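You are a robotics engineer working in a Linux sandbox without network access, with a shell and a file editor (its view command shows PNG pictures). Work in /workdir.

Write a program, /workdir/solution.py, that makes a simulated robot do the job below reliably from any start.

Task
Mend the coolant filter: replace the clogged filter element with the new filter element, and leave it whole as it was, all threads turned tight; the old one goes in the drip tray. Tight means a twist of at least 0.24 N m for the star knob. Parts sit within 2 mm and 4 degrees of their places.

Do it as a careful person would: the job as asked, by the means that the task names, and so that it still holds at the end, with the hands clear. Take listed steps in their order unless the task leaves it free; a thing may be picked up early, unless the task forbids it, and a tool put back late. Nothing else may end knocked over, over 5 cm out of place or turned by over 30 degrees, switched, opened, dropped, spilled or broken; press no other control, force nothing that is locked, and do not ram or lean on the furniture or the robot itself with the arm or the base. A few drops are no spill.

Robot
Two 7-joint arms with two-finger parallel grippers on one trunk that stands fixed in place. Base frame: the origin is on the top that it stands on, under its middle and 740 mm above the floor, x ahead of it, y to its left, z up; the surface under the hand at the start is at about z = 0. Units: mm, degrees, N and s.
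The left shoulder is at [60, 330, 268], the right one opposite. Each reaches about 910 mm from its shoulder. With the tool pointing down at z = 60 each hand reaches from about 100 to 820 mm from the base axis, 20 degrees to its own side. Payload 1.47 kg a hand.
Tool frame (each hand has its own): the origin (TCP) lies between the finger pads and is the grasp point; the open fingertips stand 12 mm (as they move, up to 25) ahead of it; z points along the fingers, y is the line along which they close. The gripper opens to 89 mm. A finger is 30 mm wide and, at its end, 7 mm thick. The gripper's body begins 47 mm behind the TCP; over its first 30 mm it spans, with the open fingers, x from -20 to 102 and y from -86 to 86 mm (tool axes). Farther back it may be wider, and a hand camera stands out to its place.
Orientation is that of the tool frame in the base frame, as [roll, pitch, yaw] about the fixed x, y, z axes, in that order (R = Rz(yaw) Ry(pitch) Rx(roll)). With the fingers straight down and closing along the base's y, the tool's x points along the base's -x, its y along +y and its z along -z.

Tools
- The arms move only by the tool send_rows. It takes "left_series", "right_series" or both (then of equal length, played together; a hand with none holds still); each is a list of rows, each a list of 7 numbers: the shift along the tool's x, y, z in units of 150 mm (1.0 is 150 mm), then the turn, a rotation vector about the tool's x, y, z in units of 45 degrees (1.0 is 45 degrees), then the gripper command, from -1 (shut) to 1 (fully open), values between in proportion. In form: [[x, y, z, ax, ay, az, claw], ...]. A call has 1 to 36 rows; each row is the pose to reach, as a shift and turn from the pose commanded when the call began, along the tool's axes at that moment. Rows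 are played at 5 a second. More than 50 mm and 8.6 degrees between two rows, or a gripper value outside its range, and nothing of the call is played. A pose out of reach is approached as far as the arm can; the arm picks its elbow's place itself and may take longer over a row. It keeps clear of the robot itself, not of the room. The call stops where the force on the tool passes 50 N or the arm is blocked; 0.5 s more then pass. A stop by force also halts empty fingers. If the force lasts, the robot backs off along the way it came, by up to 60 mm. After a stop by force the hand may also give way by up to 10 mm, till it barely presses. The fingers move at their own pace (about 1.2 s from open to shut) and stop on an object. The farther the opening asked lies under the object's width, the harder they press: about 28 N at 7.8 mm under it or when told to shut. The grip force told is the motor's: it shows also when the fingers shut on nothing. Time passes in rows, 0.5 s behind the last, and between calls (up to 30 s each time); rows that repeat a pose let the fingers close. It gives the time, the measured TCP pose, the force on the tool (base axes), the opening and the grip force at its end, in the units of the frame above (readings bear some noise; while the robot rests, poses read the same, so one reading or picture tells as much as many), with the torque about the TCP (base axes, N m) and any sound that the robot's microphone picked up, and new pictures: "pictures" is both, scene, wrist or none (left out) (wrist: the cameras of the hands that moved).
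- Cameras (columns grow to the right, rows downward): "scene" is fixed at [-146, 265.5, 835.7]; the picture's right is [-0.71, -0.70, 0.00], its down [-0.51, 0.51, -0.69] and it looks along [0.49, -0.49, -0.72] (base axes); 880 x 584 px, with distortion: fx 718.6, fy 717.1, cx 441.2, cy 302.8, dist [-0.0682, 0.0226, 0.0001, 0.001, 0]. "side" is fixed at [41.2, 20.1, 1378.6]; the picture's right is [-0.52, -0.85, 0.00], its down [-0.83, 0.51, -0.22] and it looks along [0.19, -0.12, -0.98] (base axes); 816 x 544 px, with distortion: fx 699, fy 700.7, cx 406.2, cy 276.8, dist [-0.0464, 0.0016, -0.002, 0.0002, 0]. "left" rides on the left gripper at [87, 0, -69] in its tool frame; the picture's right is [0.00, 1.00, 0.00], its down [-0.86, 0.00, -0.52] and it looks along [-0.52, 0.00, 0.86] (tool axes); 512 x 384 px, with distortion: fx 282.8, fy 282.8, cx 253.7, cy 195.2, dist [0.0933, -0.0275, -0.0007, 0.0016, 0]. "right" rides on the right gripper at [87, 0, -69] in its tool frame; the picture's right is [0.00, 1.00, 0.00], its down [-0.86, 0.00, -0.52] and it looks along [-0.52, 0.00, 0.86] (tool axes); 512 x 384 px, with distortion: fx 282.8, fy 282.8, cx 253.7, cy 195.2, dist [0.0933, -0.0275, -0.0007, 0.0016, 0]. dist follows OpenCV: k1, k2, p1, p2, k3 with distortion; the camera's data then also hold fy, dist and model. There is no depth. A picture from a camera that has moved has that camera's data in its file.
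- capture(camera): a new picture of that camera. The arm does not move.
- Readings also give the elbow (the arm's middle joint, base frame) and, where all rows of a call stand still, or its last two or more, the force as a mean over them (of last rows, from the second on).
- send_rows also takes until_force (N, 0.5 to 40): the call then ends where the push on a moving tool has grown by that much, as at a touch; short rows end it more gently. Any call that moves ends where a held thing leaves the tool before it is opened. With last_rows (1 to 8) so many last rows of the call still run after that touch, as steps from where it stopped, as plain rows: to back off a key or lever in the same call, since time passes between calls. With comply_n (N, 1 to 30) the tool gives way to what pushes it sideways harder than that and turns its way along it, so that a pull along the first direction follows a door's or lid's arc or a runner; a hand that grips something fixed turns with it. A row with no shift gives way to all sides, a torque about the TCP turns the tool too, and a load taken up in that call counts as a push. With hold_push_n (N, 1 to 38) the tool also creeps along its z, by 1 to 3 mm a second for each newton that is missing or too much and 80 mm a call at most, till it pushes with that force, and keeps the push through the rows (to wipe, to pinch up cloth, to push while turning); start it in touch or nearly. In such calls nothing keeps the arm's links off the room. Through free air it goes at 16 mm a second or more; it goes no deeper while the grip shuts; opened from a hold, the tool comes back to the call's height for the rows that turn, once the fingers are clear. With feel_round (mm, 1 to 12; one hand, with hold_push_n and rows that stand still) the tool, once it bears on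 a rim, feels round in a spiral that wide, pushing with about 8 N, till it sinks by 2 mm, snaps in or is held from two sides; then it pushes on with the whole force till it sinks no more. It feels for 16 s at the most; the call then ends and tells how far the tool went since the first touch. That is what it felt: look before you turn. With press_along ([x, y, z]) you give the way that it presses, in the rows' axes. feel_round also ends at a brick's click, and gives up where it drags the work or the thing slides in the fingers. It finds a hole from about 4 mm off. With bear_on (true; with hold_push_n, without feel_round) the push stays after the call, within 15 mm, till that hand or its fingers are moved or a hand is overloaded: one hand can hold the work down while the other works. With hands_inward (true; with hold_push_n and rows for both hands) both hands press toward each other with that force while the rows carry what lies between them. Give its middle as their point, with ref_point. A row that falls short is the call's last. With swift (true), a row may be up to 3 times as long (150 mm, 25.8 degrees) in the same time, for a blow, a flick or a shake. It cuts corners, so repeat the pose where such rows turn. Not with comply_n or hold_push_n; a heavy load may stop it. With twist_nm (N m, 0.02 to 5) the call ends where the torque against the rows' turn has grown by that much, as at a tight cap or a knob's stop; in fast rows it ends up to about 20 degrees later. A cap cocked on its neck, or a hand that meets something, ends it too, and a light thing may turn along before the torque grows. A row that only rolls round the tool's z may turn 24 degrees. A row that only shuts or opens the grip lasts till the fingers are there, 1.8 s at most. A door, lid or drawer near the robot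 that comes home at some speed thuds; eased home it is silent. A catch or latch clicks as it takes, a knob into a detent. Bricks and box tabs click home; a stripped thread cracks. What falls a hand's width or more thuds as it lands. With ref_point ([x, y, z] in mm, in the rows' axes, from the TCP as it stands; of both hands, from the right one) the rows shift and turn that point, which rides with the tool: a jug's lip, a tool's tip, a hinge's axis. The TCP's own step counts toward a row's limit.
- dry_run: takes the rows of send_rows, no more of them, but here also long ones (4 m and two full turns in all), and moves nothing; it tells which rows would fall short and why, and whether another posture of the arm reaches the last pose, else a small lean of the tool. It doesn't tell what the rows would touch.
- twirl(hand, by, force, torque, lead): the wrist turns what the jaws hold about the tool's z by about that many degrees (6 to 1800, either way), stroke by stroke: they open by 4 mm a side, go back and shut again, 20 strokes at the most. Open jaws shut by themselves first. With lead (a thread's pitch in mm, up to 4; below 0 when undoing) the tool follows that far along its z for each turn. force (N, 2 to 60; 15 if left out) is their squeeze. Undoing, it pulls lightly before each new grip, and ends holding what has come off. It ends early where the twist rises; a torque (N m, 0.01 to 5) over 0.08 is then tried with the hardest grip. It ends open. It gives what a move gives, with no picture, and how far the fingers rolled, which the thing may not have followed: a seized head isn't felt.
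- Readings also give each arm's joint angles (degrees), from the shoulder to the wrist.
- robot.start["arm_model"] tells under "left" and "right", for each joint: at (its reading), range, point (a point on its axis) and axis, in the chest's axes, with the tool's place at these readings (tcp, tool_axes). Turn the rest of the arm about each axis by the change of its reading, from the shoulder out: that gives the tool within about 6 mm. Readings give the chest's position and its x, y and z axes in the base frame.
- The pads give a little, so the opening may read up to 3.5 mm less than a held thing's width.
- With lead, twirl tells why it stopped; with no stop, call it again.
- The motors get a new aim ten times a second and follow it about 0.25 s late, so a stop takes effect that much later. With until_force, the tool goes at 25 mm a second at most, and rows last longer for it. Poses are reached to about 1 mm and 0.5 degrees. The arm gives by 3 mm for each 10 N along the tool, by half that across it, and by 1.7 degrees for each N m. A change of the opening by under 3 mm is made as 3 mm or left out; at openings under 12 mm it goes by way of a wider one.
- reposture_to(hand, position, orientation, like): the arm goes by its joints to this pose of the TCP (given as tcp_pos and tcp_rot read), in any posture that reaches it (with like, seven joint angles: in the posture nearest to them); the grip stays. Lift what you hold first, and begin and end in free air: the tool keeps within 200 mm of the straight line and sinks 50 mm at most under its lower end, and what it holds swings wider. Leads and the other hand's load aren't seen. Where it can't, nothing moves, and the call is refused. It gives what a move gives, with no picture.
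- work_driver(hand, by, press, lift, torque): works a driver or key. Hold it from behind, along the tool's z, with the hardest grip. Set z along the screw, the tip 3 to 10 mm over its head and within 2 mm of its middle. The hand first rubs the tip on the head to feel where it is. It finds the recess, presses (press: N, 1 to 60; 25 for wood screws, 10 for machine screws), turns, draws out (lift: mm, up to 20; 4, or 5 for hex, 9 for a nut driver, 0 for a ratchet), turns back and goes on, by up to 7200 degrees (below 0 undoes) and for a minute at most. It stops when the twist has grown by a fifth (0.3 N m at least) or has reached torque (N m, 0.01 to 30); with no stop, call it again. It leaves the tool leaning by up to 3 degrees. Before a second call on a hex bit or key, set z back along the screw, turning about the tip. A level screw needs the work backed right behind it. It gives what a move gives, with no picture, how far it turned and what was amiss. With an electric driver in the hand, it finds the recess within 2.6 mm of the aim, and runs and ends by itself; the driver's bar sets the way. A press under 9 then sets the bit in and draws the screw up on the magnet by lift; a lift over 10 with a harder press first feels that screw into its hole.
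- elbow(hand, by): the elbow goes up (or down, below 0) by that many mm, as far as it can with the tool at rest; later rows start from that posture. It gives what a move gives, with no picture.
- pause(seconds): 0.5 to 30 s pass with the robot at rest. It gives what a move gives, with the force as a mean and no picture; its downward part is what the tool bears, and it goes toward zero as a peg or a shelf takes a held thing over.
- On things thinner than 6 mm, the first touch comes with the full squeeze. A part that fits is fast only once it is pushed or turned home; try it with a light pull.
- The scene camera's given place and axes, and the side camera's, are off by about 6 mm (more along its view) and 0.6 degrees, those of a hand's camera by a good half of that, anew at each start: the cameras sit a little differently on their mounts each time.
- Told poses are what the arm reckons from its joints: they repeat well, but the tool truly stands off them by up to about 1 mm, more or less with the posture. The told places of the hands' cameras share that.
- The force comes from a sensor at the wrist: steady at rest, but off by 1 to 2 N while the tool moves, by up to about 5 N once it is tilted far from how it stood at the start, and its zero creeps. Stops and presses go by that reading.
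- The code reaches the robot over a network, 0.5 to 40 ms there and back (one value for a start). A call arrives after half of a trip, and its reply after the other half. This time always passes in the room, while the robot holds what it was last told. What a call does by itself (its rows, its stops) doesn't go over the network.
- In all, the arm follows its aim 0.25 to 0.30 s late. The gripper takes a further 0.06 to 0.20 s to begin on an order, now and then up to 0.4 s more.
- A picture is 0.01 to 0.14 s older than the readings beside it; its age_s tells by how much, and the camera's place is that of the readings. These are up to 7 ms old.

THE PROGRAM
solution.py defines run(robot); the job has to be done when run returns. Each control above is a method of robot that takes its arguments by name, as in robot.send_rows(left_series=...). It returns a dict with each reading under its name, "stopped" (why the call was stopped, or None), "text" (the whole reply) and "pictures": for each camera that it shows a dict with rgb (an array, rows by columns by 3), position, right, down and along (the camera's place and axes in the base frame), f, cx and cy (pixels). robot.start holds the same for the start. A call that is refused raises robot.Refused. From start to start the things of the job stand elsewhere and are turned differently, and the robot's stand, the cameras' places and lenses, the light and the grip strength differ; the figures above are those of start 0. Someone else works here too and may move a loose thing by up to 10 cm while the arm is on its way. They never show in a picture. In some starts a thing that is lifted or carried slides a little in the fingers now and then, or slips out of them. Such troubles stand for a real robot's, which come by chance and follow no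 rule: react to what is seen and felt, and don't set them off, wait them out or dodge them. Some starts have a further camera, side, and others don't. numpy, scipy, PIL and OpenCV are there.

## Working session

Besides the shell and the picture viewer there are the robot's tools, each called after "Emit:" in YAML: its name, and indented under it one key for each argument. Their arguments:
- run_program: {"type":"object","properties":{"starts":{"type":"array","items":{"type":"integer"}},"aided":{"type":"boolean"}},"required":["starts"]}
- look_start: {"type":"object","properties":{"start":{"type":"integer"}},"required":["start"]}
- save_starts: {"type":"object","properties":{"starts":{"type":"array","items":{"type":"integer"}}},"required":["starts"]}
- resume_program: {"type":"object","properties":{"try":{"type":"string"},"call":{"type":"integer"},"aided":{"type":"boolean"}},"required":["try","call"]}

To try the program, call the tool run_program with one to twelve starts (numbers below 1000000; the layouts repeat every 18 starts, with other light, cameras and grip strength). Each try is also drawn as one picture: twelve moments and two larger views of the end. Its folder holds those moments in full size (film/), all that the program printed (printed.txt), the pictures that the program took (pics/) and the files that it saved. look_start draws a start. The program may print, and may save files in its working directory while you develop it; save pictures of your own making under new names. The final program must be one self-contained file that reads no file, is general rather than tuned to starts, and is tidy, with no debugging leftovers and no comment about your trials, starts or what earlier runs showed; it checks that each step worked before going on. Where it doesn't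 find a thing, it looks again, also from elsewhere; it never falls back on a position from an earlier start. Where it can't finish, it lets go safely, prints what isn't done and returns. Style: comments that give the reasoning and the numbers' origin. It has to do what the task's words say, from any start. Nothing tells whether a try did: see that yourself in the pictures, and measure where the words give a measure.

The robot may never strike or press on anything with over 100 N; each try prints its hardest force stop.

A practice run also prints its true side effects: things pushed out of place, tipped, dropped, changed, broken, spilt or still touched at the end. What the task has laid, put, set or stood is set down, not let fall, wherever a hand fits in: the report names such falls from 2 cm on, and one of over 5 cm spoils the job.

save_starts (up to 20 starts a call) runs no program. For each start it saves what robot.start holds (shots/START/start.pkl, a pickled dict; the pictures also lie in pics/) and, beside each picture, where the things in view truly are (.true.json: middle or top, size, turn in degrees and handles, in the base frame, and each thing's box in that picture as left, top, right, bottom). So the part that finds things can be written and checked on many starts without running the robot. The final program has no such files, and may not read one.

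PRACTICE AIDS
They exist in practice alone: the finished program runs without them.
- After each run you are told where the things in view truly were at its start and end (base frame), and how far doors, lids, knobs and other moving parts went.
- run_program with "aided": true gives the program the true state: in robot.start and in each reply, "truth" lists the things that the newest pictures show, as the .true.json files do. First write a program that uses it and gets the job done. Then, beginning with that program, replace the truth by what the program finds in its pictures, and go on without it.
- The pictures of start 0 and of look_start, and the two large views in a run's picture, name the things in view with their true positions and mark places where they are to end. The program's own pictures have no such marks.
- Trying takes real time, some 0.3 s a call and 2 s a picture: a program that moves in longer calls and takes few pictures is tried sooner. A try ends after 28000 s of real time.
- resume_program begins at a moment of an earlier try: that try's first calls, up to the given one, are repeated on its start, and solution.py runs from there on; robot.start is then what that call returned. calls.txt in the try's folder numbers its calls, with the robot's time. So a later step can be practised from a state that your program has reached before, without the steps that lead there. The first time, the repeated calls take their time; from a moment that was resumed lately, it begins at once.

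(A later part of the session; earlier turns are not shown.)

```bash
cd /workdir; sed -n 1,380p src/50_job.py
```

```text
# --------------------------------------------------------------------- the job

class Job:
    def __init__(self, robot):
        self.robot = robot
        readings = dict(robot.start)
        self.arm, self.idle = Arm(robot, "right", readings), Arm(robot, "left", readings)
        self.room = Room([self.arm, self.idle])
        self.places = self.room.places
        self.mount = np.zeros(6)
        self.cruise = None      # the height from which the hand has gone straight down, if it has
        self.located = None     # the part that has been sought out since the last pick
        self.grips = []         # places of the tool with its fingers shut on the screwed-on knob

    # ---- flying

    def fly(self, tools, costs=0.0, rise=0.0, aim=None):
        """Travel to rise mm over the best of these tool places, and give that place."""
        tool, q = self.room.choose(self.arm, tools, costs, rise, aim)
        self.cruise = None
        self.room.travel(self.arm, q)
        self.cruise = self.arm.tool.pos[2]
        return tool

    def ascend(self, most=np.inf):
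        """Go straight up to where the hand came from."""
        tool = self.arm.tool
        if self.cruise and self.cruise > tool.pos[2] + 1:
            if self.arm.move(tool.raised(min(self.cruise - tool.pos[2], most)), pace=12):
                raise Trouble("the hand was held back on its way up")

    def clear_idle_arm(self):
        """Put the left arm where the right one won't meet it over the filter."""
        idle, room = self.idle, self.room
        # While the filter is still to be found, it is the bench between the arms that has to be clear.
        goal = room.filter.xy if room.filter else (self.arm.base + idle.base) / 2 + [170, 50]
        tools = [Place(at(idle.base + reach * unit(azimuth), z), downward(azimuth + yaw))
                 for azimuth, reach, z, yaw in product(range(-90, 136, 15), (260, 340, 420), (400, 540), (0, 120))]
        q, reached = idle.solve(tools, [idle.seed(tool, 0) for tool in tools])
        centres, radii = idle.body(q)
        needed = np.array([at(goal + (self.arm.base - goal) * back, z) for back in (0, 0.2) for z in range(200, 601, 100)])
        clear = (np.linalg.norm(centres[:, :, None] - needed, axis=-1).min(2) - radii).min(1)
        gap, score = room.judge(idle, q)
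        # The right wrist needs 120 mm round its axis; only beyond that do the walls decide.
        score += 15 * np.minimum(clear, 120) + np.minimum(clear, 200)
        for i in np.argsort(np.where(reached & (gap > 0), -score, np.inf))[:4]:
            with suppress(NoRoom):
                return room.travel(idle, q[i])

    # ---- looking

    def masked(self, picture, arm):
        """A hand camera's view, without the fingers and what they hold."""
        view, half, tip = View(picture, self.mount), arm.opening / 2, fingertip(arm.opening)
        for side in (-1, 1):
            finger = [[x, side * (half + out), tip - back] for x in (-16, 16)
                      for out, back in ((-0.5, -1), (9, -1), (-0.5, 60), (40, 60))]
            view.hide(arm.tool.outward(np.array(finger)))
        if arm.load:
            part, held = arm.load
            view.hide((arm.tool * held).outward(drum(part.radius + 3, -10, part.height)))
        return view

    def look(self):
        self.arm.send([np.zeros(6)], pictures="wrist")
        return self.masked(self.arm.readings["pictures"]["right"], self.arm)

    def look_from(self, tools, costs=0.0, leeway=50):
        """Yield the view from the best of these tool places, if the arm keeps within leeway mm of the known outline there."""
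        try:
            _, q = self.room.choose(self.arm, tools, costs)
            centres, radii = self.arm.body(q[None])
            if (self.room.wall_gap(centres) - radii).min() < -leeway:
                return
            self.cruise = None
            self.room.travel(self.arm, q)
        except NoRoom:
            return
        yield self.look()

    def circle(self, xy, height, sides, aside=0.0, leeway=50):
        """Yield views of a point from several sides, with the TCP this high and this far toward that side."""
        azimuth = bearing(xy - self.arm.base)
        shifts = np.array(list(product((-60, 0, 40, 80), (0, 50), (-20, 0, 20))))
        for side in sides:
            tools = [Place(at(xy - back * unit(azimuth) + aside * unit(azimuth + side + yaw), height + up),
                           downward(azimuth + side + yaw)) for back, up, yaw in shifts]
            yield from self.look_from(tools, np.abs(shifts) @ [0.2, 0.2, 0.1], leeway)

    def lookouts(self):
        """Take the hand camera round the bench, high over everything, and yield its views."""
        between = (self.arm.base + self.idle.base) / 2
        for shift, yaw in product(([280, -120], [280, 80], [330, -300]), (180, 90, 270, 0)):
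            yield from self.look_from([Place(at(between + shift, 370), downward(yaw + d)) for d in (-20, 0, 20)])

    def on_bench(self, view, point):
        """Could a loose thing be at this point, or is it a drawing on the leaflet or a piece of the filter?"""
        sight = np.linspace(view.camera.pos, point, 60)
        if self.room.leaflet and leaflet_gap(self.room.leaflet, sight).min() < 0:
            return False
        return not within(self.room.filter, BASE_PLATE, point)

    def note_filter(self, place):
        self.room.filter = place
        for part in (OLD, PLATE, HOUSING, COLLAR, KNOB):
            self.places[part] = standing(place.xy, part.seat)

    def note_tray(self, views):
        """Look for the tray in these views; True if it is there."""
        match, place = find_tray(views, self.on_bench)
        if match > 0.5:
            self.room.tray = place
            self.room.known.append(place.outward(TRAY))
        return match > 0.5

    def measure(self, view, part, guess, spread):
        """An upright part's place from its outline, sought within about spread mm of a guess; None if it isn't there."""
        def place(x):
            return standing(x[:2], guess.pos[2], x[2])

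        start = np.r_[guess.xy, guess.yaw]
        if part is KNOB and spread > 5:
            start[2] = max(range(0, 60, 5), key=lambda yaw: view.match(place([*guess.xy, yaw]).outward(part.mark), part.colour))
        x, share = fit(lambda x: [(view, part.mark, place(x), part.colour)], start,
                       np.array([spread, spread, 15 if part is KNOB else 0.01]), (10, 5, 2))
        return place(x) if share > 0.4 else None

    def spot(self, view, part):
        """Update a loose, upright part's place if the view shows it there or up to 14 cm off."""
        def allowed(view, point):
            others = [place.xy for other, place in self.places.items() if other is not part]
            return (np.linalg.norm(point[:2] - self.places[part].xy) < 140 and self.on_bench(view, point)
                    and not within(self.room.tray, TRAY, point) and cdist([point[:2]], others).min() > 25)

        # A dark part may merge with its shadow into a patch of another shape, so its known place is tried too.
        patches = [xy for match, xy in sightings([view], part.mark, part.colour, 0, allowed)[:3] if match > 0.45]
        for xy in patches + [self.places[part].xy]:
            place = self.measure(view, part, standing(xy), 10)
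            if place and view.match(place.outward(part.mark), part.colour)[0] > 0.55:
                self.places[part] = place
                return

    def handy(self, part):
        """Does a part stand upright on the open bench?"""
        return self.places[part].upright and self.places[part].pos[2] == 0

    def refresh(self, view):
        """Someone may have moved the loose parts: update their places; True if one is over 15 mm from its old one."""
        before = dict(self.places)
        for part in filter(self.handy, before):
            self.spot(view, part)
        return any(np.linalg.norm(self.places[part].xy - place.xy) > 15 for part, place in before.items())

    def survey(self):
        """Find the leaflet, the filter, the new element and the tray to within some 25 mm."""
        room, arms = self.room, {"left": self.idle, "right": self.arm}
        views = [self.masked(picture, arms[name]) if name in arms else View(picture)
                 for name, picture in self.robot.start["pictures"].items()]
        lookouts = self.lookouts()
        while True:
            room.leaflet = room.leaflet or find_leaflet(views)
            if room.leaflet:
                room.known.append(room.leaflet.outward(LEAFLET))
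            housings = sightings(views, HOUSING.mark, "blue", HOUSING.seat, self.on_bench)
            if not room.filter and housings and housings[0][0] > 0.35:
                self.note_filter(standing(housings[0][1]))
            elements = sightings(views, NEW.mark, "green", 0, self.on_bench)
            if elements and elements[0][0] > 0.5:
                self.places[NEW] = standing(elements[0][1])
            found = {"leaflet": room.leaflet, "filter": room.filter, "tray": self.note_tray(views), NEW.name: NEW in self.places}
            if len(views) == len(self.robot.start["pictures"]):
                self.clear_idle_arm()
            if all(found.values()):
                return
            views.append(next(lookouts, None))
            if views[-1] is None:
                raise Trouble("not found: " + ", ".join(name for name in found if not found[name]))

    def calibrate(self):
        """Find the filter's axis and the hand camera's true place on its mount.

        Seen from several sides the filter stays put while the mount's error
        turns with the hand, so one fit tells the two apart.
        """
        room = self.room
        views = list(self.circle(room.filter.xy, 330, (-100, 0, 100)))
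        near = sightings(views, HOUSING.mark, "blue", HOUSING.seat, lambda _, p: np.linalg.norm(p[:2] - room.filter.xy) < 90)
        if near and near[0][0] > 0.25:
            self.note_filter(standing(near[0][1]))
        views += self.circle(room.filter.xy, 215, (130, 45, -45, -130))
        if len(views) < 3:
            raise Trouble("the filter could not be viewed from enough sides")

        def scene(x, pieces):
            for view in views:
                view.remount(x[3:])
            return [(view, shape, standing(x[:2], z, x[2]), colour) for view in views for shape, z, colour in pieces]

        # The mount is off by about 3 mm and 0.35 degrees.
        spread = np.array([20, 20, 10, 3, 3, 3, 0.35, 0.35, 0.35])
        pieces = [(HOUSING.mark, HOUSING.seat, "blue")]
        x, _ = fit(lambda x: scene(x, pieces), np.r_[room.filter.xy, np.zeros(7)], spread, (24, 12, 6))
        x[2] = max(range(0, 180, 5), key=lambda yaw: sum(
            view.match(standing(x[:2], 0, yaw).outward(BASE_PLATE), "slate")[0] for view in views))
        pieces.append((BASE_PLATE, 0, "slate"))
        x, share = fit(lambda x: scene(x, pieces), np.r_[x[:3], np.zeros(6)], spread, first=x)
        if share < 0.4:
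            raise Trouble("the filter's outline is not clear")
        self.mount = x[3:]
        self.note_filter(standing(x[:2], 0, x[2]))
        room.square_off()
        self.places[KNOB] = self.measure(views[-1], KNOB, self.places[KNOB], 6) or self.places[KNOB]
        for view in views:
            self.refresh(view)

    def bare(self, view, part):
        """Hide in a view all that is known and might pass for a lost part, or stand in front of it."""
        room = self.room
        for other, place in self.places.items():
            view.hide(place.outward(drum(other.radius + 2, -1, other.height + 1)))
        for (x, y), rounding, top in FIXTURE[1:]:
            view.hide(room.filter.outward(np.r_[drum(rounding, 6, top) + [x, y, 0], drum(rounding, 6, top) - [x, y, 0]]))
        view.hide(room.leaflet.outward(LEAFLET))
        for *centre, radius in TRUNK:
            view.hide(drum(radius - 8, -30, 30) + centre)
        if part is PLATE:
            view.hide(room.tray.outward(TRAY * 1.1))
        if part in (KNOB, OLD):
            view.discount(room.filter.outward(BASE_PLATE))
        if part is NEW:
            view.bridge(NEW.colour)     # only its end caps are green
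        return view

    def rod_views(self):
        return list(self.circle(self.room.filter.xy, 215, (-45, 45, 130)))

    def seen_on_rod(self, views, part):
        """Note a part's place if it is on the rod.  A stuck part stands 15 mm or more over its seat."""
        z = height_on_rod(views, part, self.room.filter.xy)
        if z is not None:
            self.places[part] = standing(self.room.filter.xy, part.seat if z < part.seat + 8 and part is not KNOB else z)
        return z is not None

    def poses(self, part, near):
        """Look closely at each patch that may be a lost part, first round a point, then anywhere; yields (match, place)."""
        room, tried = self.room, []

        def allowed(_, point):
            # The bench ends some 80 mm behind the robot's middle.
            return room.wall_gap(point) > -150 and point[0] > -80

        for search in (self.circle(near, 300, (0, 120, -120)), self.lookouts()):
            wide = [self.bare(view, part) for view in search]
            for match, xy in sightings(wide, part.solid, part.colour, 0, allowed)[:8]:
                if match > 0.2 and all(np.linalg.norm(xy - other) > 25 for other in tried):
                    tried.append(xy)
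                    # A wall may stand right behind the patch; the balls overstate the arm by some 15 mm.
                    leeway = np.clip(15 - room.wall_gap(xy), 15, 50)
                    close = [self.bare(view, part) for view in self.circle(xy, 140, (-130, -45, 45, 130), 50, leeway)]
                    yield find_pose(close if len(close) > 2 else close + wide, part, xy, room.floor)

    def locate(self, part):
        """Seek a lost part, on the rod or on the bench."""
        arm, room = self.arm, self.room
        near = arm.tool.xy
        # Up there the hand is clear of the part, however it lies.
        arm.move(arm.tool.raised(max(150 - arm.tool.pos[2], 0)))
        if self.seen_on_rod(self.rod_views(), part):
            return
        # In the open a part matches by 0.75 or more, a shadow by 0.55 at most; a doubtful one is tried for want of a better.
        best, found = 0.5, None
        for match, place in self.poses(part, near):
            if match > best and (match > 0.62 or room.wall_gap(place.pos) > 0):
                best, found = match, place
            if best > 0.62:
                break
        if not found:
            raise Trouble(f"the {part.name} is nowhere to be seen")
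        middle = found.outward(part.middle)
        self.places[part] = standing(middle) if found.tilt < 10 and not room.floor(middle) else found
        self.located = part
        room.known.append(found.outward(part.solid))
        self.refresh(self.look())   # in falling it may have knocked others aside

    # ---- taking

    def grasps(self, part, place):
        """Tool places from which the fingers, as they are open now, close level on a part; and their costs."""
        axis, solid = place.rot[:, 2], place.outward(part.solid)
        if abs(axis[2]) > 0.98:
            yaws = [(place.yaw + yaw, 0) for yaw in range(0, 360, 60 if part is KNOB and place.upright else 20)]
        else:
            yaws = [(bearing(axis) + skew, 2 * abs(wrap(skew, 180))) for skew in range(0, 360, 15)]
        yaws = [(yaw, cost) for yaw, cost in yaws if np.ptp(solid[:, :2] @ unit(yaw + 90)) < self.arm.opening - 4]
        # Nothing else may stand where the fingertips pass as they close.
        sweep = np.array(list(product((-13, 0, 13), np.linspace(-0.5, 0.5, 9) * self.arm.opening, [fingertip(part.width)])))
        # The pads' middle, 12 mm ahead of the TCP, takes a fallen part by its widest piece.
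        pads = place.outward(np.array([0, 0, part.grip - 12]) if place.tilt < 40 else part.pieces[0].mean(0))
        leans = [0] if part is KNOB and self.room.on_rod(part) else range(-40, 41, 10)
        tools, costs = [], []
        for lean, (yaw, cost) in product(leans, yaws):
            rot = downward(yaw, lean)
            tool = Place(pads - 12 * rot[:, 2], rot)
            tips = tool.outward(finger_corners(part.width))[:, 2].min()
            tool = tool.raised(max(solid[:, 2].min() + 1.8 - tips, 0))
            if self.room.gap(tool.outward(sweep), self.arm, place.outward(part.middle)[:2]).min() < 0:
                continue
            tools.append(tool)
            # The less the tool has to lean to stand the part up, the better; most of all toward its camera.
            later = upright_lean(part, axis @ rot)
            cost += abs(lean) + 2 * abs(later) + 3 * max(later - 25, 0) + 5 * max(-later - 80 - part.rights / 2, 0)
            # A grip askew only serves to get a part out of a tight place.
            costs.append(cost + 600 * askew(axis @ rot))
        if not tools:
            raise NoRoom("the hand has no room")
        return tools, np.array(costs)

    def openings(self, part):
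        """Some 10 mm of room on either side of the grip or of a fallen part; then less; then room for any grip."""
        upright = part in self.places and self.places[part].upright
        usual = max(part.width + 20, 2 * part.radius + (6 if upright else 20))
        return usual, usual - 10, min(np.hypot(2 * part.radius, part.height) + 12, 89)

    def hover(self, part):
        """Bring the open hand over a part; gives the tool's place for gripping it, in the part's frame."""
        place = self.places[part]
        rise = max(ROD_TOP + 25 - place.pos[2], 35) if self.room.on_rod(part) else 90
        for opening in self.openings(part):
            self.arm.set_fingers(opening)
            with suppress(NoRoom):
                return place.inverse() * self.fly(*self.grasps(part, place), rise, place.outward(part.middle)[:2])
        if not self.room.on_rod(part):
            with suppress(NoRoom):
                self.drag(part)
        raise Lost(f"the hand can't get at the {part.name}")

    def drag(self, part):
        """Draw a part out of a corner, with the fingertips pressed lightly on its top."""
        arm, room, place = self.arm, self.room, self.places[part]
        middle = place.outward(part.middle)
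        arm.set_fingers(0)
        tools, costs = [], []
        for along, lean, yaw in product((-0.3, 0, 0.3), range(-40, 41, 20), range(0, 360, 30)):
            top = at(middle + along * part.height * place.rot[:, 2], place.outward(part.solid)[:, 2].max())
            tools.append(Place(top, downward(yaw, lean)) * standing((0, 0), -fingertip(arm.opening)))
            costs.append(abs(lean) / 2 + 30 * abs(along))
        tool = self.fly(tools, np.array(costs), 20, middle[:2])
        # The way to take is that which leaves the part most room, and the arm some.
        shifts = np.array([[at(far * unit(way), 0) for far in (20, 40, 60)] for way in range(0, 360, 15)])
        q, reached = arm.solve([Place(tool.pos + s, tool.rot) for s in shifts.reshape(-1, 3)], [arm.joints] * 72)
        free = (reached & (room.judge(arm, q, middle[:2])[0] > 0)).reshape(-1, 3).all(1)
        if not free.any():
            raise NoRoom("the hand has no room")
        points = at(middle, 0) + shifts
        gaps = np.minimum(room.gap(points, arm, middle[:2]), room.wall_gap(points) + 30).sum(1)
        self.lower(tool)
        # 1.5 mm deeper, the arm's give makes that some 5 N.
        arm.move(arm.tool.raised(-1.5))
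        arm.move(Place(arm.tool.pos + shifts[np.where(free, gaps, -np.inf).argmax(), -1], tool.rot), pace=4, until_force=15)
        self.ascend()

    def reach_for(self, part):
        """Bring the open fingers round a part; gives the last view of it."""
        arm, place, grasp = self.arm, self.places[part], self.hover(part)
        if self.handy(part):
            if self.refresh(self.look()) or (part is KNOB and abs(wrap(self.places[part].yaw - place.yaw, 60)) > 10):
                raise Trouble("things keep being moved")
            place = Place(self.places[part].pos, place.rot)
        # The last look is taken with the fingertips 8 mm over the part.
        over = place.outward(part.solid)[:, 2].max() + 8 - (place * grasp).outward(finger_corners(arm.opening))[:, 2].min()
        arm.move((place * grasp).raised(over), pace=20)
        view = self.look()
        seen = place.upright and self.measure(view, part, place, 3)
        if seen and np.linalg.norm(seen.xy - place.xy) < 6:
            place = standing(seen.xy, place.pos[2], place.yaw + wrap(seen.yaw - place.yaw, 60))
            arm.move((place * grasp).raised(over - 4))
        elif self.handy(part) and (part is not self.located or view.match(place.outward(part.mark), part.colour)[0] < 0.4):
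            raise Lost(f"the {part.name} does not stand as it did")
        if arm.move(place * grasp, pace=4, until_force=6):
            raise Lost(f"the fingers met something on their way to the {part.name}")
```

```bash
cd /workdir; sed -n 381,750p src/50_job.py
```

```text
        self.places[part] = place
        return view

    def grip(self, part, fallen=False):
        """Shut the fingers, and tell by their opening that the part is between them."""
        self.arm.set_fingers(0)
        # The pads give by up to 3.5 mm, and the knob's star is 5 mm wider across its points.
        least, most = part.width - 3.5, part.width + (6 if part is KNOB else 3.5)
        if fallen:
            least, most = 0.6 * min(part.width, part.height), np.hypot(2 * part.radius, part.height)
        if not least < self.arm.opening < most:
            raise Lost(f"the fingers did not close on the {part.name}")

    def pick(self, part):
        """Take a part from where it is, on the rod or on the bench, and lift it clear."""
        arm, on_rod = self.arm, self.room.on_rod(part)
        view = self.reach_for(part)
        self.located = None
        if part is KNOB and on_rod:
            self.unscrew(view)
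        self.grip(part, self.places[part].tilt > 10)
        held = arm.tool.inverse() * self.places.pop(part)
        held.pos[1] -= held.outward(part.middle)[1]     # in closing, the fingers centre it
        arm.load, arm.gripped = (part, held), arm.opening
        self.ascend(np.inf if on_rod else CARRY)

    # ---- putting

    def bring_over(self, spots, costs, leans, rise, step=20):
        """Carry the load to rise mm over the best of these spots; gives the tool's place for setting it there.

        leans are counted from the lean that stands it upright, and cost 3 a degree.
        """
        part, held = self.arm.load
        tools, totals = [], []
        for lean, yaw in product(leans, range(0, 360, step)):
            tool = Place(np.zeros(3), downward(yaw, upright_lean(part, held.rot[:, 2]) + lean))
            place = tool * held
            # Under a steep lean a finger may be lower than the load.
            low = min(place.outward(part.solid)[:, 2].min(), tool.outward(finger_corners(self.arm.opening))[:, 2].min() - 1)
            tools += [Place(spot - at(place.outward(part.middle), low), tool.rot) for spot in spots]
            totals += [cost + 3 * abs(lean) for cost in costs]
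        return self.fly(tools, np.array(totals), rise, spots[0][:2])

    def lower(self, tool, clear=12):
        """Go down till the load bears, slowly from clear mm over the tool's place on; gives how far over it that is.

        A part may have slid down in the fingers, so the whole way is felt.
        """
        arm = self.arm
        if arm.tool.pos[2] > tool.pos[2] + clear + 3:
            arm.move(tool.raised(clear), pace=5, until_force=6)
        # The light touch may be mere noise or a rub; the firmer one settles that.
        for force in (3, 6):
            arm.move(tool.raised(-6), pace=1.5, until_force=force)
            over = arm.tool.pos[2] - tool.pos[2]
            if over < 1.5:
                break
        return over

    def let_go(self):
        """Open the hand and go up; gives the place at which the load was left, had it not slid."""
        arm, (part, held) = self.arm, self.arm.load
        place = arm.tool * held
        arm.load = None
        arm.set_fingers(max(arm.opening + 20, 2 * part.radius + 6))
        self.ascend()
        return place

    def free_spots(self, part):
        """Up to 12 patches of bench, 40 mm apart, with room for a part and the hand round it; and their costs."""
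        room = self.room
        xy = np.reshape(np.mgrid[100:700:10, -600:600:10], (2, -1)).T
        points = np.c_[xy, np.zeros(len(xy))]
        reach = np.linalg.norm(xy - self.arm.base, axis=1)
        free = np.minimum(room.gap(points, self.arm), room.wall_gap(points) + 10) - part.radius
        for z in range(100, 601, 100):
            free = np.minimum(free, room.gap(points + [0, 0, z], self.arm) - (50 if z == 100 else 70))
        # Near the filter the carries are short; the wrist needs 120 mm from a wall.
        costs = 0.12 * np.linalg.norm(xy - room.filter.xy, axis=1) + 0.2 * np.maximum(340 - reach, 0)
        costs += 0.6 * np.maximum(120 - room.wall_gap(points), 0)
        costs -= np.minimum(free, 60) + 0.2 * np.minimum(free, 100)
        best = []
        for i in np.argsort(costs):
            if len(best) < 12 and free[i] > 25 and 260 < reach[i] < 620 and not within(room.tray, TRAY, points[i]):
                if all(np.linalg.norm(xy[i] - other) >= 40 for other in xy[best]):
                    best.append(i)
        if not best:
            raise NoRoom(f"no room for the {part.name}")
        return points[best], costs[best]

    def park(self):
        """Set the load on a free patch of the bench: upright, or as much nearer to that as the hand can lean."""
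        arm, (part, held) = self.arm, self.arm.load
        upright, now = upright_lean(part, held.rot[:, 2]), bearing(-arm.tool.rot[2, [2, 0]])
        spots, costs = self.free_spots(part)
        for tilt in (*(-np.sign(upright) * np.array([0, part.rights / 2, part.rights, 90])), now - upright):
            # Beyond these leans the wrist or the camera would be in the bench.
            if -75 <= upright + tilt <= 45:
                with suppress(NoRoom):
                    tool = self.bring_over(spots, costs, [tilt], CARRY + 0.7 * abs(upright + tilt), 30)
                    break
        else:
            raise NoRoom(f"no room for the {part.name}")
        self.refresh(self.look())
        if self.room.gap(at((tool * held).outward(part.middle), 0), arm) < part.radius + 15:
            raise Trouble("the patch is no longer free")
        over = self.lower(tool)
        if not -5 < over < 25:
            raise Trouble(f"the {part.name} did not meet the bench")
        place = self.let_go()
        if over > 2.5 or abs(upright) > 20 or place.tilt > 2:
            raise Lost(f"the {part.name} may not stand as it should")
        self.places[part] = standing(place.xy, 0, place.yaw)

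    def discard(self):
        """Stand the load in the middle of the drip tray.  Far off, the arm has to lean it; let go, it rocks upright."""
        room = self.room
        for _ in range(4):
            aim = room.tray.xy
            tool = self.bring_over([at(aim, TRAY_FLOOR)], [0], (0, 10, -10, 20, -20), CARRY + 8)
            if not any(self.note_tray([view]) for view in chain([self.look()], self.lookouts())):
                raise Trouble("the tray is nowhere to be seen")
            if self.cruise and np.linalg.norm(room.tray.xy - aim) < 12:
                break
        else:
            raise Trouble("the tray keeps moving")
        if self.lower(tool) > 20:
            raise Trouble("the tray's floor was not reached")
        left = standing(self.let_go().xy, TRAY_FLOOR)
        seen = self.measure(self.look(), OLD, left, 10)
        if seen:
            self.places[OLD] = seen
        else:
            self.locate(OLD)
        if not self.discarded():
            raise Trouble("the clogged element does not stay in the tray")

    def discarded(self):
        return OLD in self.places and within(self.room.tray, TRAY, self.places[OLD].outward(OLD.middle), -10)

    def check_on_rod(self, part):
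        """Make sure that a part that has been let go is on the rod; mostly the view from above settles that."""
        if not (self.seen_on_rod([self.look()], part) or self.seen_on_rod(self.rod_views(), part)):
            raise Lost(f"the {part.name} is not seen on the rod")

    def thread(self):
        """Put the load over the rod and down to its seat."""
        arm, part = self.arm, self.arm.load[0]
        clear = ROD_TOP - part.seat
        tool = self.bring_over([at(self.room.filter.xy, part.seat)], [0], [0], clear + 25)
        over, before = self.lower(tool, clear + 10), np.inf
        # It may catch on the rod, the core tube or the spigot, each 15 mm or more over
        # its seat.  If it stays lower than that, it is home and has slid in the fingers.
        for _ in range(5):
            if over < 1.5 or before - 1 < over < 12:
                break
            arm.send([np.zeros(6)] * 2, hold_push_n=6, feel_round=4, press_along=(-arm.tool.rot[2]).tolist())
            tool = Place(at(arm.tool.xy, tool.pos[2]), tool.rot)
            before, over = over, self.lower(tool, clear)
        if over > 12:
            raise Trouble(f"the {part.name} does not go down")
        self.let_go()
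        self.check_on_rod(part)
        if self.places[part].pos[2] != part.seat:
            raise Trouble(f"the {part.name} sticks over its seat")

    # ---- the knob

    def roll_room(self, way):
        """How far, up to 120 degrees, the hand can roll one way round (1 is clockwise).  The last joint ends at 170."""
        q = self.arm.joints + np.outer(way * np.arange(-120, 121, 5), np.eye(7)[6])
        gaps, _ = self.room.judge(self.arm, q, self.room.filter.xy)
        # A stroke is a lobe of the star at least, so in a tight corner the margin has to yield.
        for margin in (15, 8, 4, 0):
            free = (gaps > min(gaps[24] - 1, margin)) & (np.abs(q[:, 6]) < 165)
            ahead, back = (5 * np.argmin(np.r_[side, False]) for side in (free[25:], free[23::-1]))
            if ahead + back >= 70:
                break
        return ahead

    def strokes(self, way, **options):
        """Turn the knob one way round, following its thread, in strokes that keep the hand's camera clear of things.

        After each, with the fingers still shut, yields the degrees turned in all and the reason for a stop, if any.
        """
        arm, first, elbow, rolled = self.arm, self.arm.tool, self.arm.reading("elbow")[2], 0
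        for _ in range(60):
            arm.set_fingers(KNOB.width + 18)
            # Going back by whole lobes of the star, the pads meet two lobes each again.
            back = way * 60 * (self.roll_room(-way) // 60)
            goal = Place(first.pos - [0, 0, way * PITCH * rolled / 360], downward(arm.tool.yaw + back))
            arm.move(arm.tool * standing((0, 0), 0, -back))
            # The elbow sags as the hand rolls to and fro.
            if arm.reading("elbow")[2] < elbow - 10:
                arm.call("elbow", hand="right", by=elbow - arm.reading("elbow")[2])
            # The knob drags the hand off its commanded place; only after a free move do the two agree again.
            arm.move(goal)
            self.grip(KNOB)
            before, angle = arm.tool, way * self.roll_room(way)
            stopped = arm.move(before * standing((0, 0), PITCH * angle / 360, angle), **options)
            rolled += abs(wrap(arm.tool.yaw - before.yaw))
            self.grips += [before, arm.tool]
            yield rolled, stopped
            if rolled > 9 * 360:
                break
        raise Lost("the knob does not come to the end of its thread")

    def on_thread(self):
        """Does the gripped knob withstand a light pull?"""
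        return self.arm.move(self.arm.tool.raised(7), pace=1, until_force=4)

    def note_rod(self, view):
        """Correct the filter's place by what the hand has felt, and the camera's by what it made of the knob in a view.

        Shut on the knob, the fingers draw the hand to where the rod's axis is midway between
        them.  The camera may be 3 mm out, and from farther off the knob won't catch its thread.
        """
        room = self.room
        closing = np.array([tool.rot[:2, 1] for tool in self.grips])
        offsets = (np.array([tool.xy - room.filter.xy for tool in self.grips]) * closing).sum(1)
        room.filter = standing(room.filter.xy + np.linalg.lstsq(closing, offsets, rcond=0.2)[0], 0, room.filter.yaw)
        seen = self.measure(view, KNOB, self.places[KNOB], 3)
        if seen and np.linalg.norm(seen.xy - room.filter.xy) < 5:
            self.mount[:3] += at(room.filter.xy - seen.xy, 0) @ view.camera.rot

    def unscrew(self, view):
        """Turn the knob, as last seen in a view, till it comes off: 7 mm of thread are 5.6 turns."""
        self.grips = []
        for _ in self.strokes(-1):
            if not self.on_thread():
                break
        del self.grips[-2:]     # in the last stroke it was loose
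        if len(self.grips) > 8:
            self.note_rod(view)
        tool = self.arm.tool
        self.places[KNOB] = standing(tool.xy, tool.pos[2] - KNOB.grip, tool.yaw)

    def start_thread(self):
        """Set the knob on the rod's end and turn it in by 60 degrees, pressing lightly."""
        arm = self.arm
        if arm.load[1].tilt < 177:
            raise Trouble("the knob is not held along the tool's axis")
        aim = self.bring_over([at(self.room.filter.xy, ROD_TOP)], [0], [0], 30)
        aim = Place(aim.pos, aim.rot @ spin(min(self.roll_room(1) - 60, 0)))
        # Only across the pads is the knob's place in the hand in doubt.
        for across in (0, 2.5, -2.5):
            tool = aim * standing((across, 0))
            # The second step takes out what the arm has lagged in the first.
            for height, pace in ((12, 5), (5, 1.5)):
                arm.move(tool.raised(height), pace=pace, until_force=6)
            if self.lower(tool) > 2.5:
                raise Trouble("the knob has slid in the fingers and might start askew")
            arm.send([[0, 0, 0, 0, 0, angle] for angle in range(0, 61, 10)], hold_push_n=3)
            if self.on_thread():
                return
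        raise Trouble("the knob does not catch the thread")

    def screw_on(self):
        """Start the knob on its thread, run it down and tighten it."""
        arm = self.arm
        self.start_thread()
        arm.load = None
        for rolled, stopped in self.strokes(1, twist_nm=0.2):
            if stopped and self.roll_room(1) >= 40 and self.tighten():
                break
        # Stiff before 4.5 turns, it is cross-threaded or bears on something that isn't home.
        if rolled < 4.5 * 360:
            raise Lost("the knob did not run down its thread")
        arm.set_fingers(self.openings(KNOB)[0])
        self.ascend()
        self.check_on_rod(KNOB)

    def tighten(self):
        """Go on by up to 36 degrees in steps of some 0.04 N m; True once the twist is well over the 0.24 N m asked.

        Single readings chatter by 0.25 N m, so a mean of twelve decides.  Near 0.5 N m, and with
        a weak grip sooner, the lobes prise the jaws open; once they do, a smaller margin has to serve.
        """
        arm, opening, twists = self.arm, self.arm.opening, []
        for _ in range(12):
            for step in (3, 0, 0, 0, 0, 0):
                arm.send([[0, 0, 0, 0, 0, step]])
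                twists.append(arm.reading("torque")[2])
            if np.mean(twists[-12:]) > (0.3 if arm.opening > opening + 1 else 0.42):
                return True
        return False

    # ---- the order of work

    def see_to(self, part, put=None):
        """Take a part and put it in its place; with no put, just get it off the rod.

        Each round starts from what is known, so a mishap only costs a round.  A part
        that has fallen is taken up and set down again, even if it fell into its place.
        """
        arm, troubles = self.arm, []
        for _ in range(60):
            try:
                if not arm.load and arm.asked == 0:
                    arm.set_fingers(self.openings(part)[0])
                self.ascend()
                if arm.load:
                    self.park()     # which also makes for a fresh grip
                elif part not in self.places:
                    self.locate(part)
                elif not put and not self.room.on_rod(part):
                    return
                else:
                    square = self.handy(part) or self.room.on_rod(part)
                    self.pick(part)
                    if put and square:
                        return put()
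            except Trouble as trouble:
                troubles.append(str(trouble))
                lost = isinstance(trouble, Lost)
                if lost:
                    self.places.pop(part, None)
                # Slips come by chance, so they get more tries than a step that fails the same way each time.
                if troubles.count(troubles[-1]) == (10 if lost else 5):
                    break
                print(f"  Trying again, because {trouble}.")
        raise Trouble(troubles[-1])

    def work(self):
        """Do the job, yielding before each step what it is."""
        yield "finding the things"
        self.survey()
        self.calibrate()
        for part in (KNOB, COLLAR, HOUSING, PLATE):
            yield f"taking the {part.name} off"
            self.see_to(part)
        yield "putting the clogged element in the tray"
        try:
            self.see_to(OLD, self.discard)
        except Trouble:
            if not self.discarded():
                raise
            print("The clogged element fell into the tray and could not be set down there anew.")
        for part in (NEW, PLATE, HOUSING, COLLAR):
            yield f"fitting the {part.name}"
            self.see_to(part, self.thread)
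        yield "screwing the star knob tight"
        self.see_to(KNOB, self.screw_on)

    def withdraw(self):
        """Leave the hand empty and well over the work."""
        arm = self.arm
        if arm.load:
            # Straight down onto whatever is there, rather than let it fall.
            arm.move(arm.tool.raised(-arm.tool.pos[2]), pace=3, until_force=5)
            self.let_go()
        if arm.asked == 0:
            arm.set_fingers(89)
        arm.move(arm.tool.raised(max(260 - arm.tool.pos[2], 0)))


def run(robot):
    job, step = Job(robot), None
    try:
        for step in job.work():
            print(step.capitalize())
    except Exception as trouble:    # whatever it is, the hand has to end empty and clear
        print(f"Not done: {step} and all that follows it, because {trouble}.")
    else:
        print("Done: the new element is in, the knob is tight and the clogged element is in the tray.")
    try:
        job.withdraw()
    except (Trouble, robot.Refused) as trouble:
        print(f"The hand could not withdraw: {trouble}.")
```

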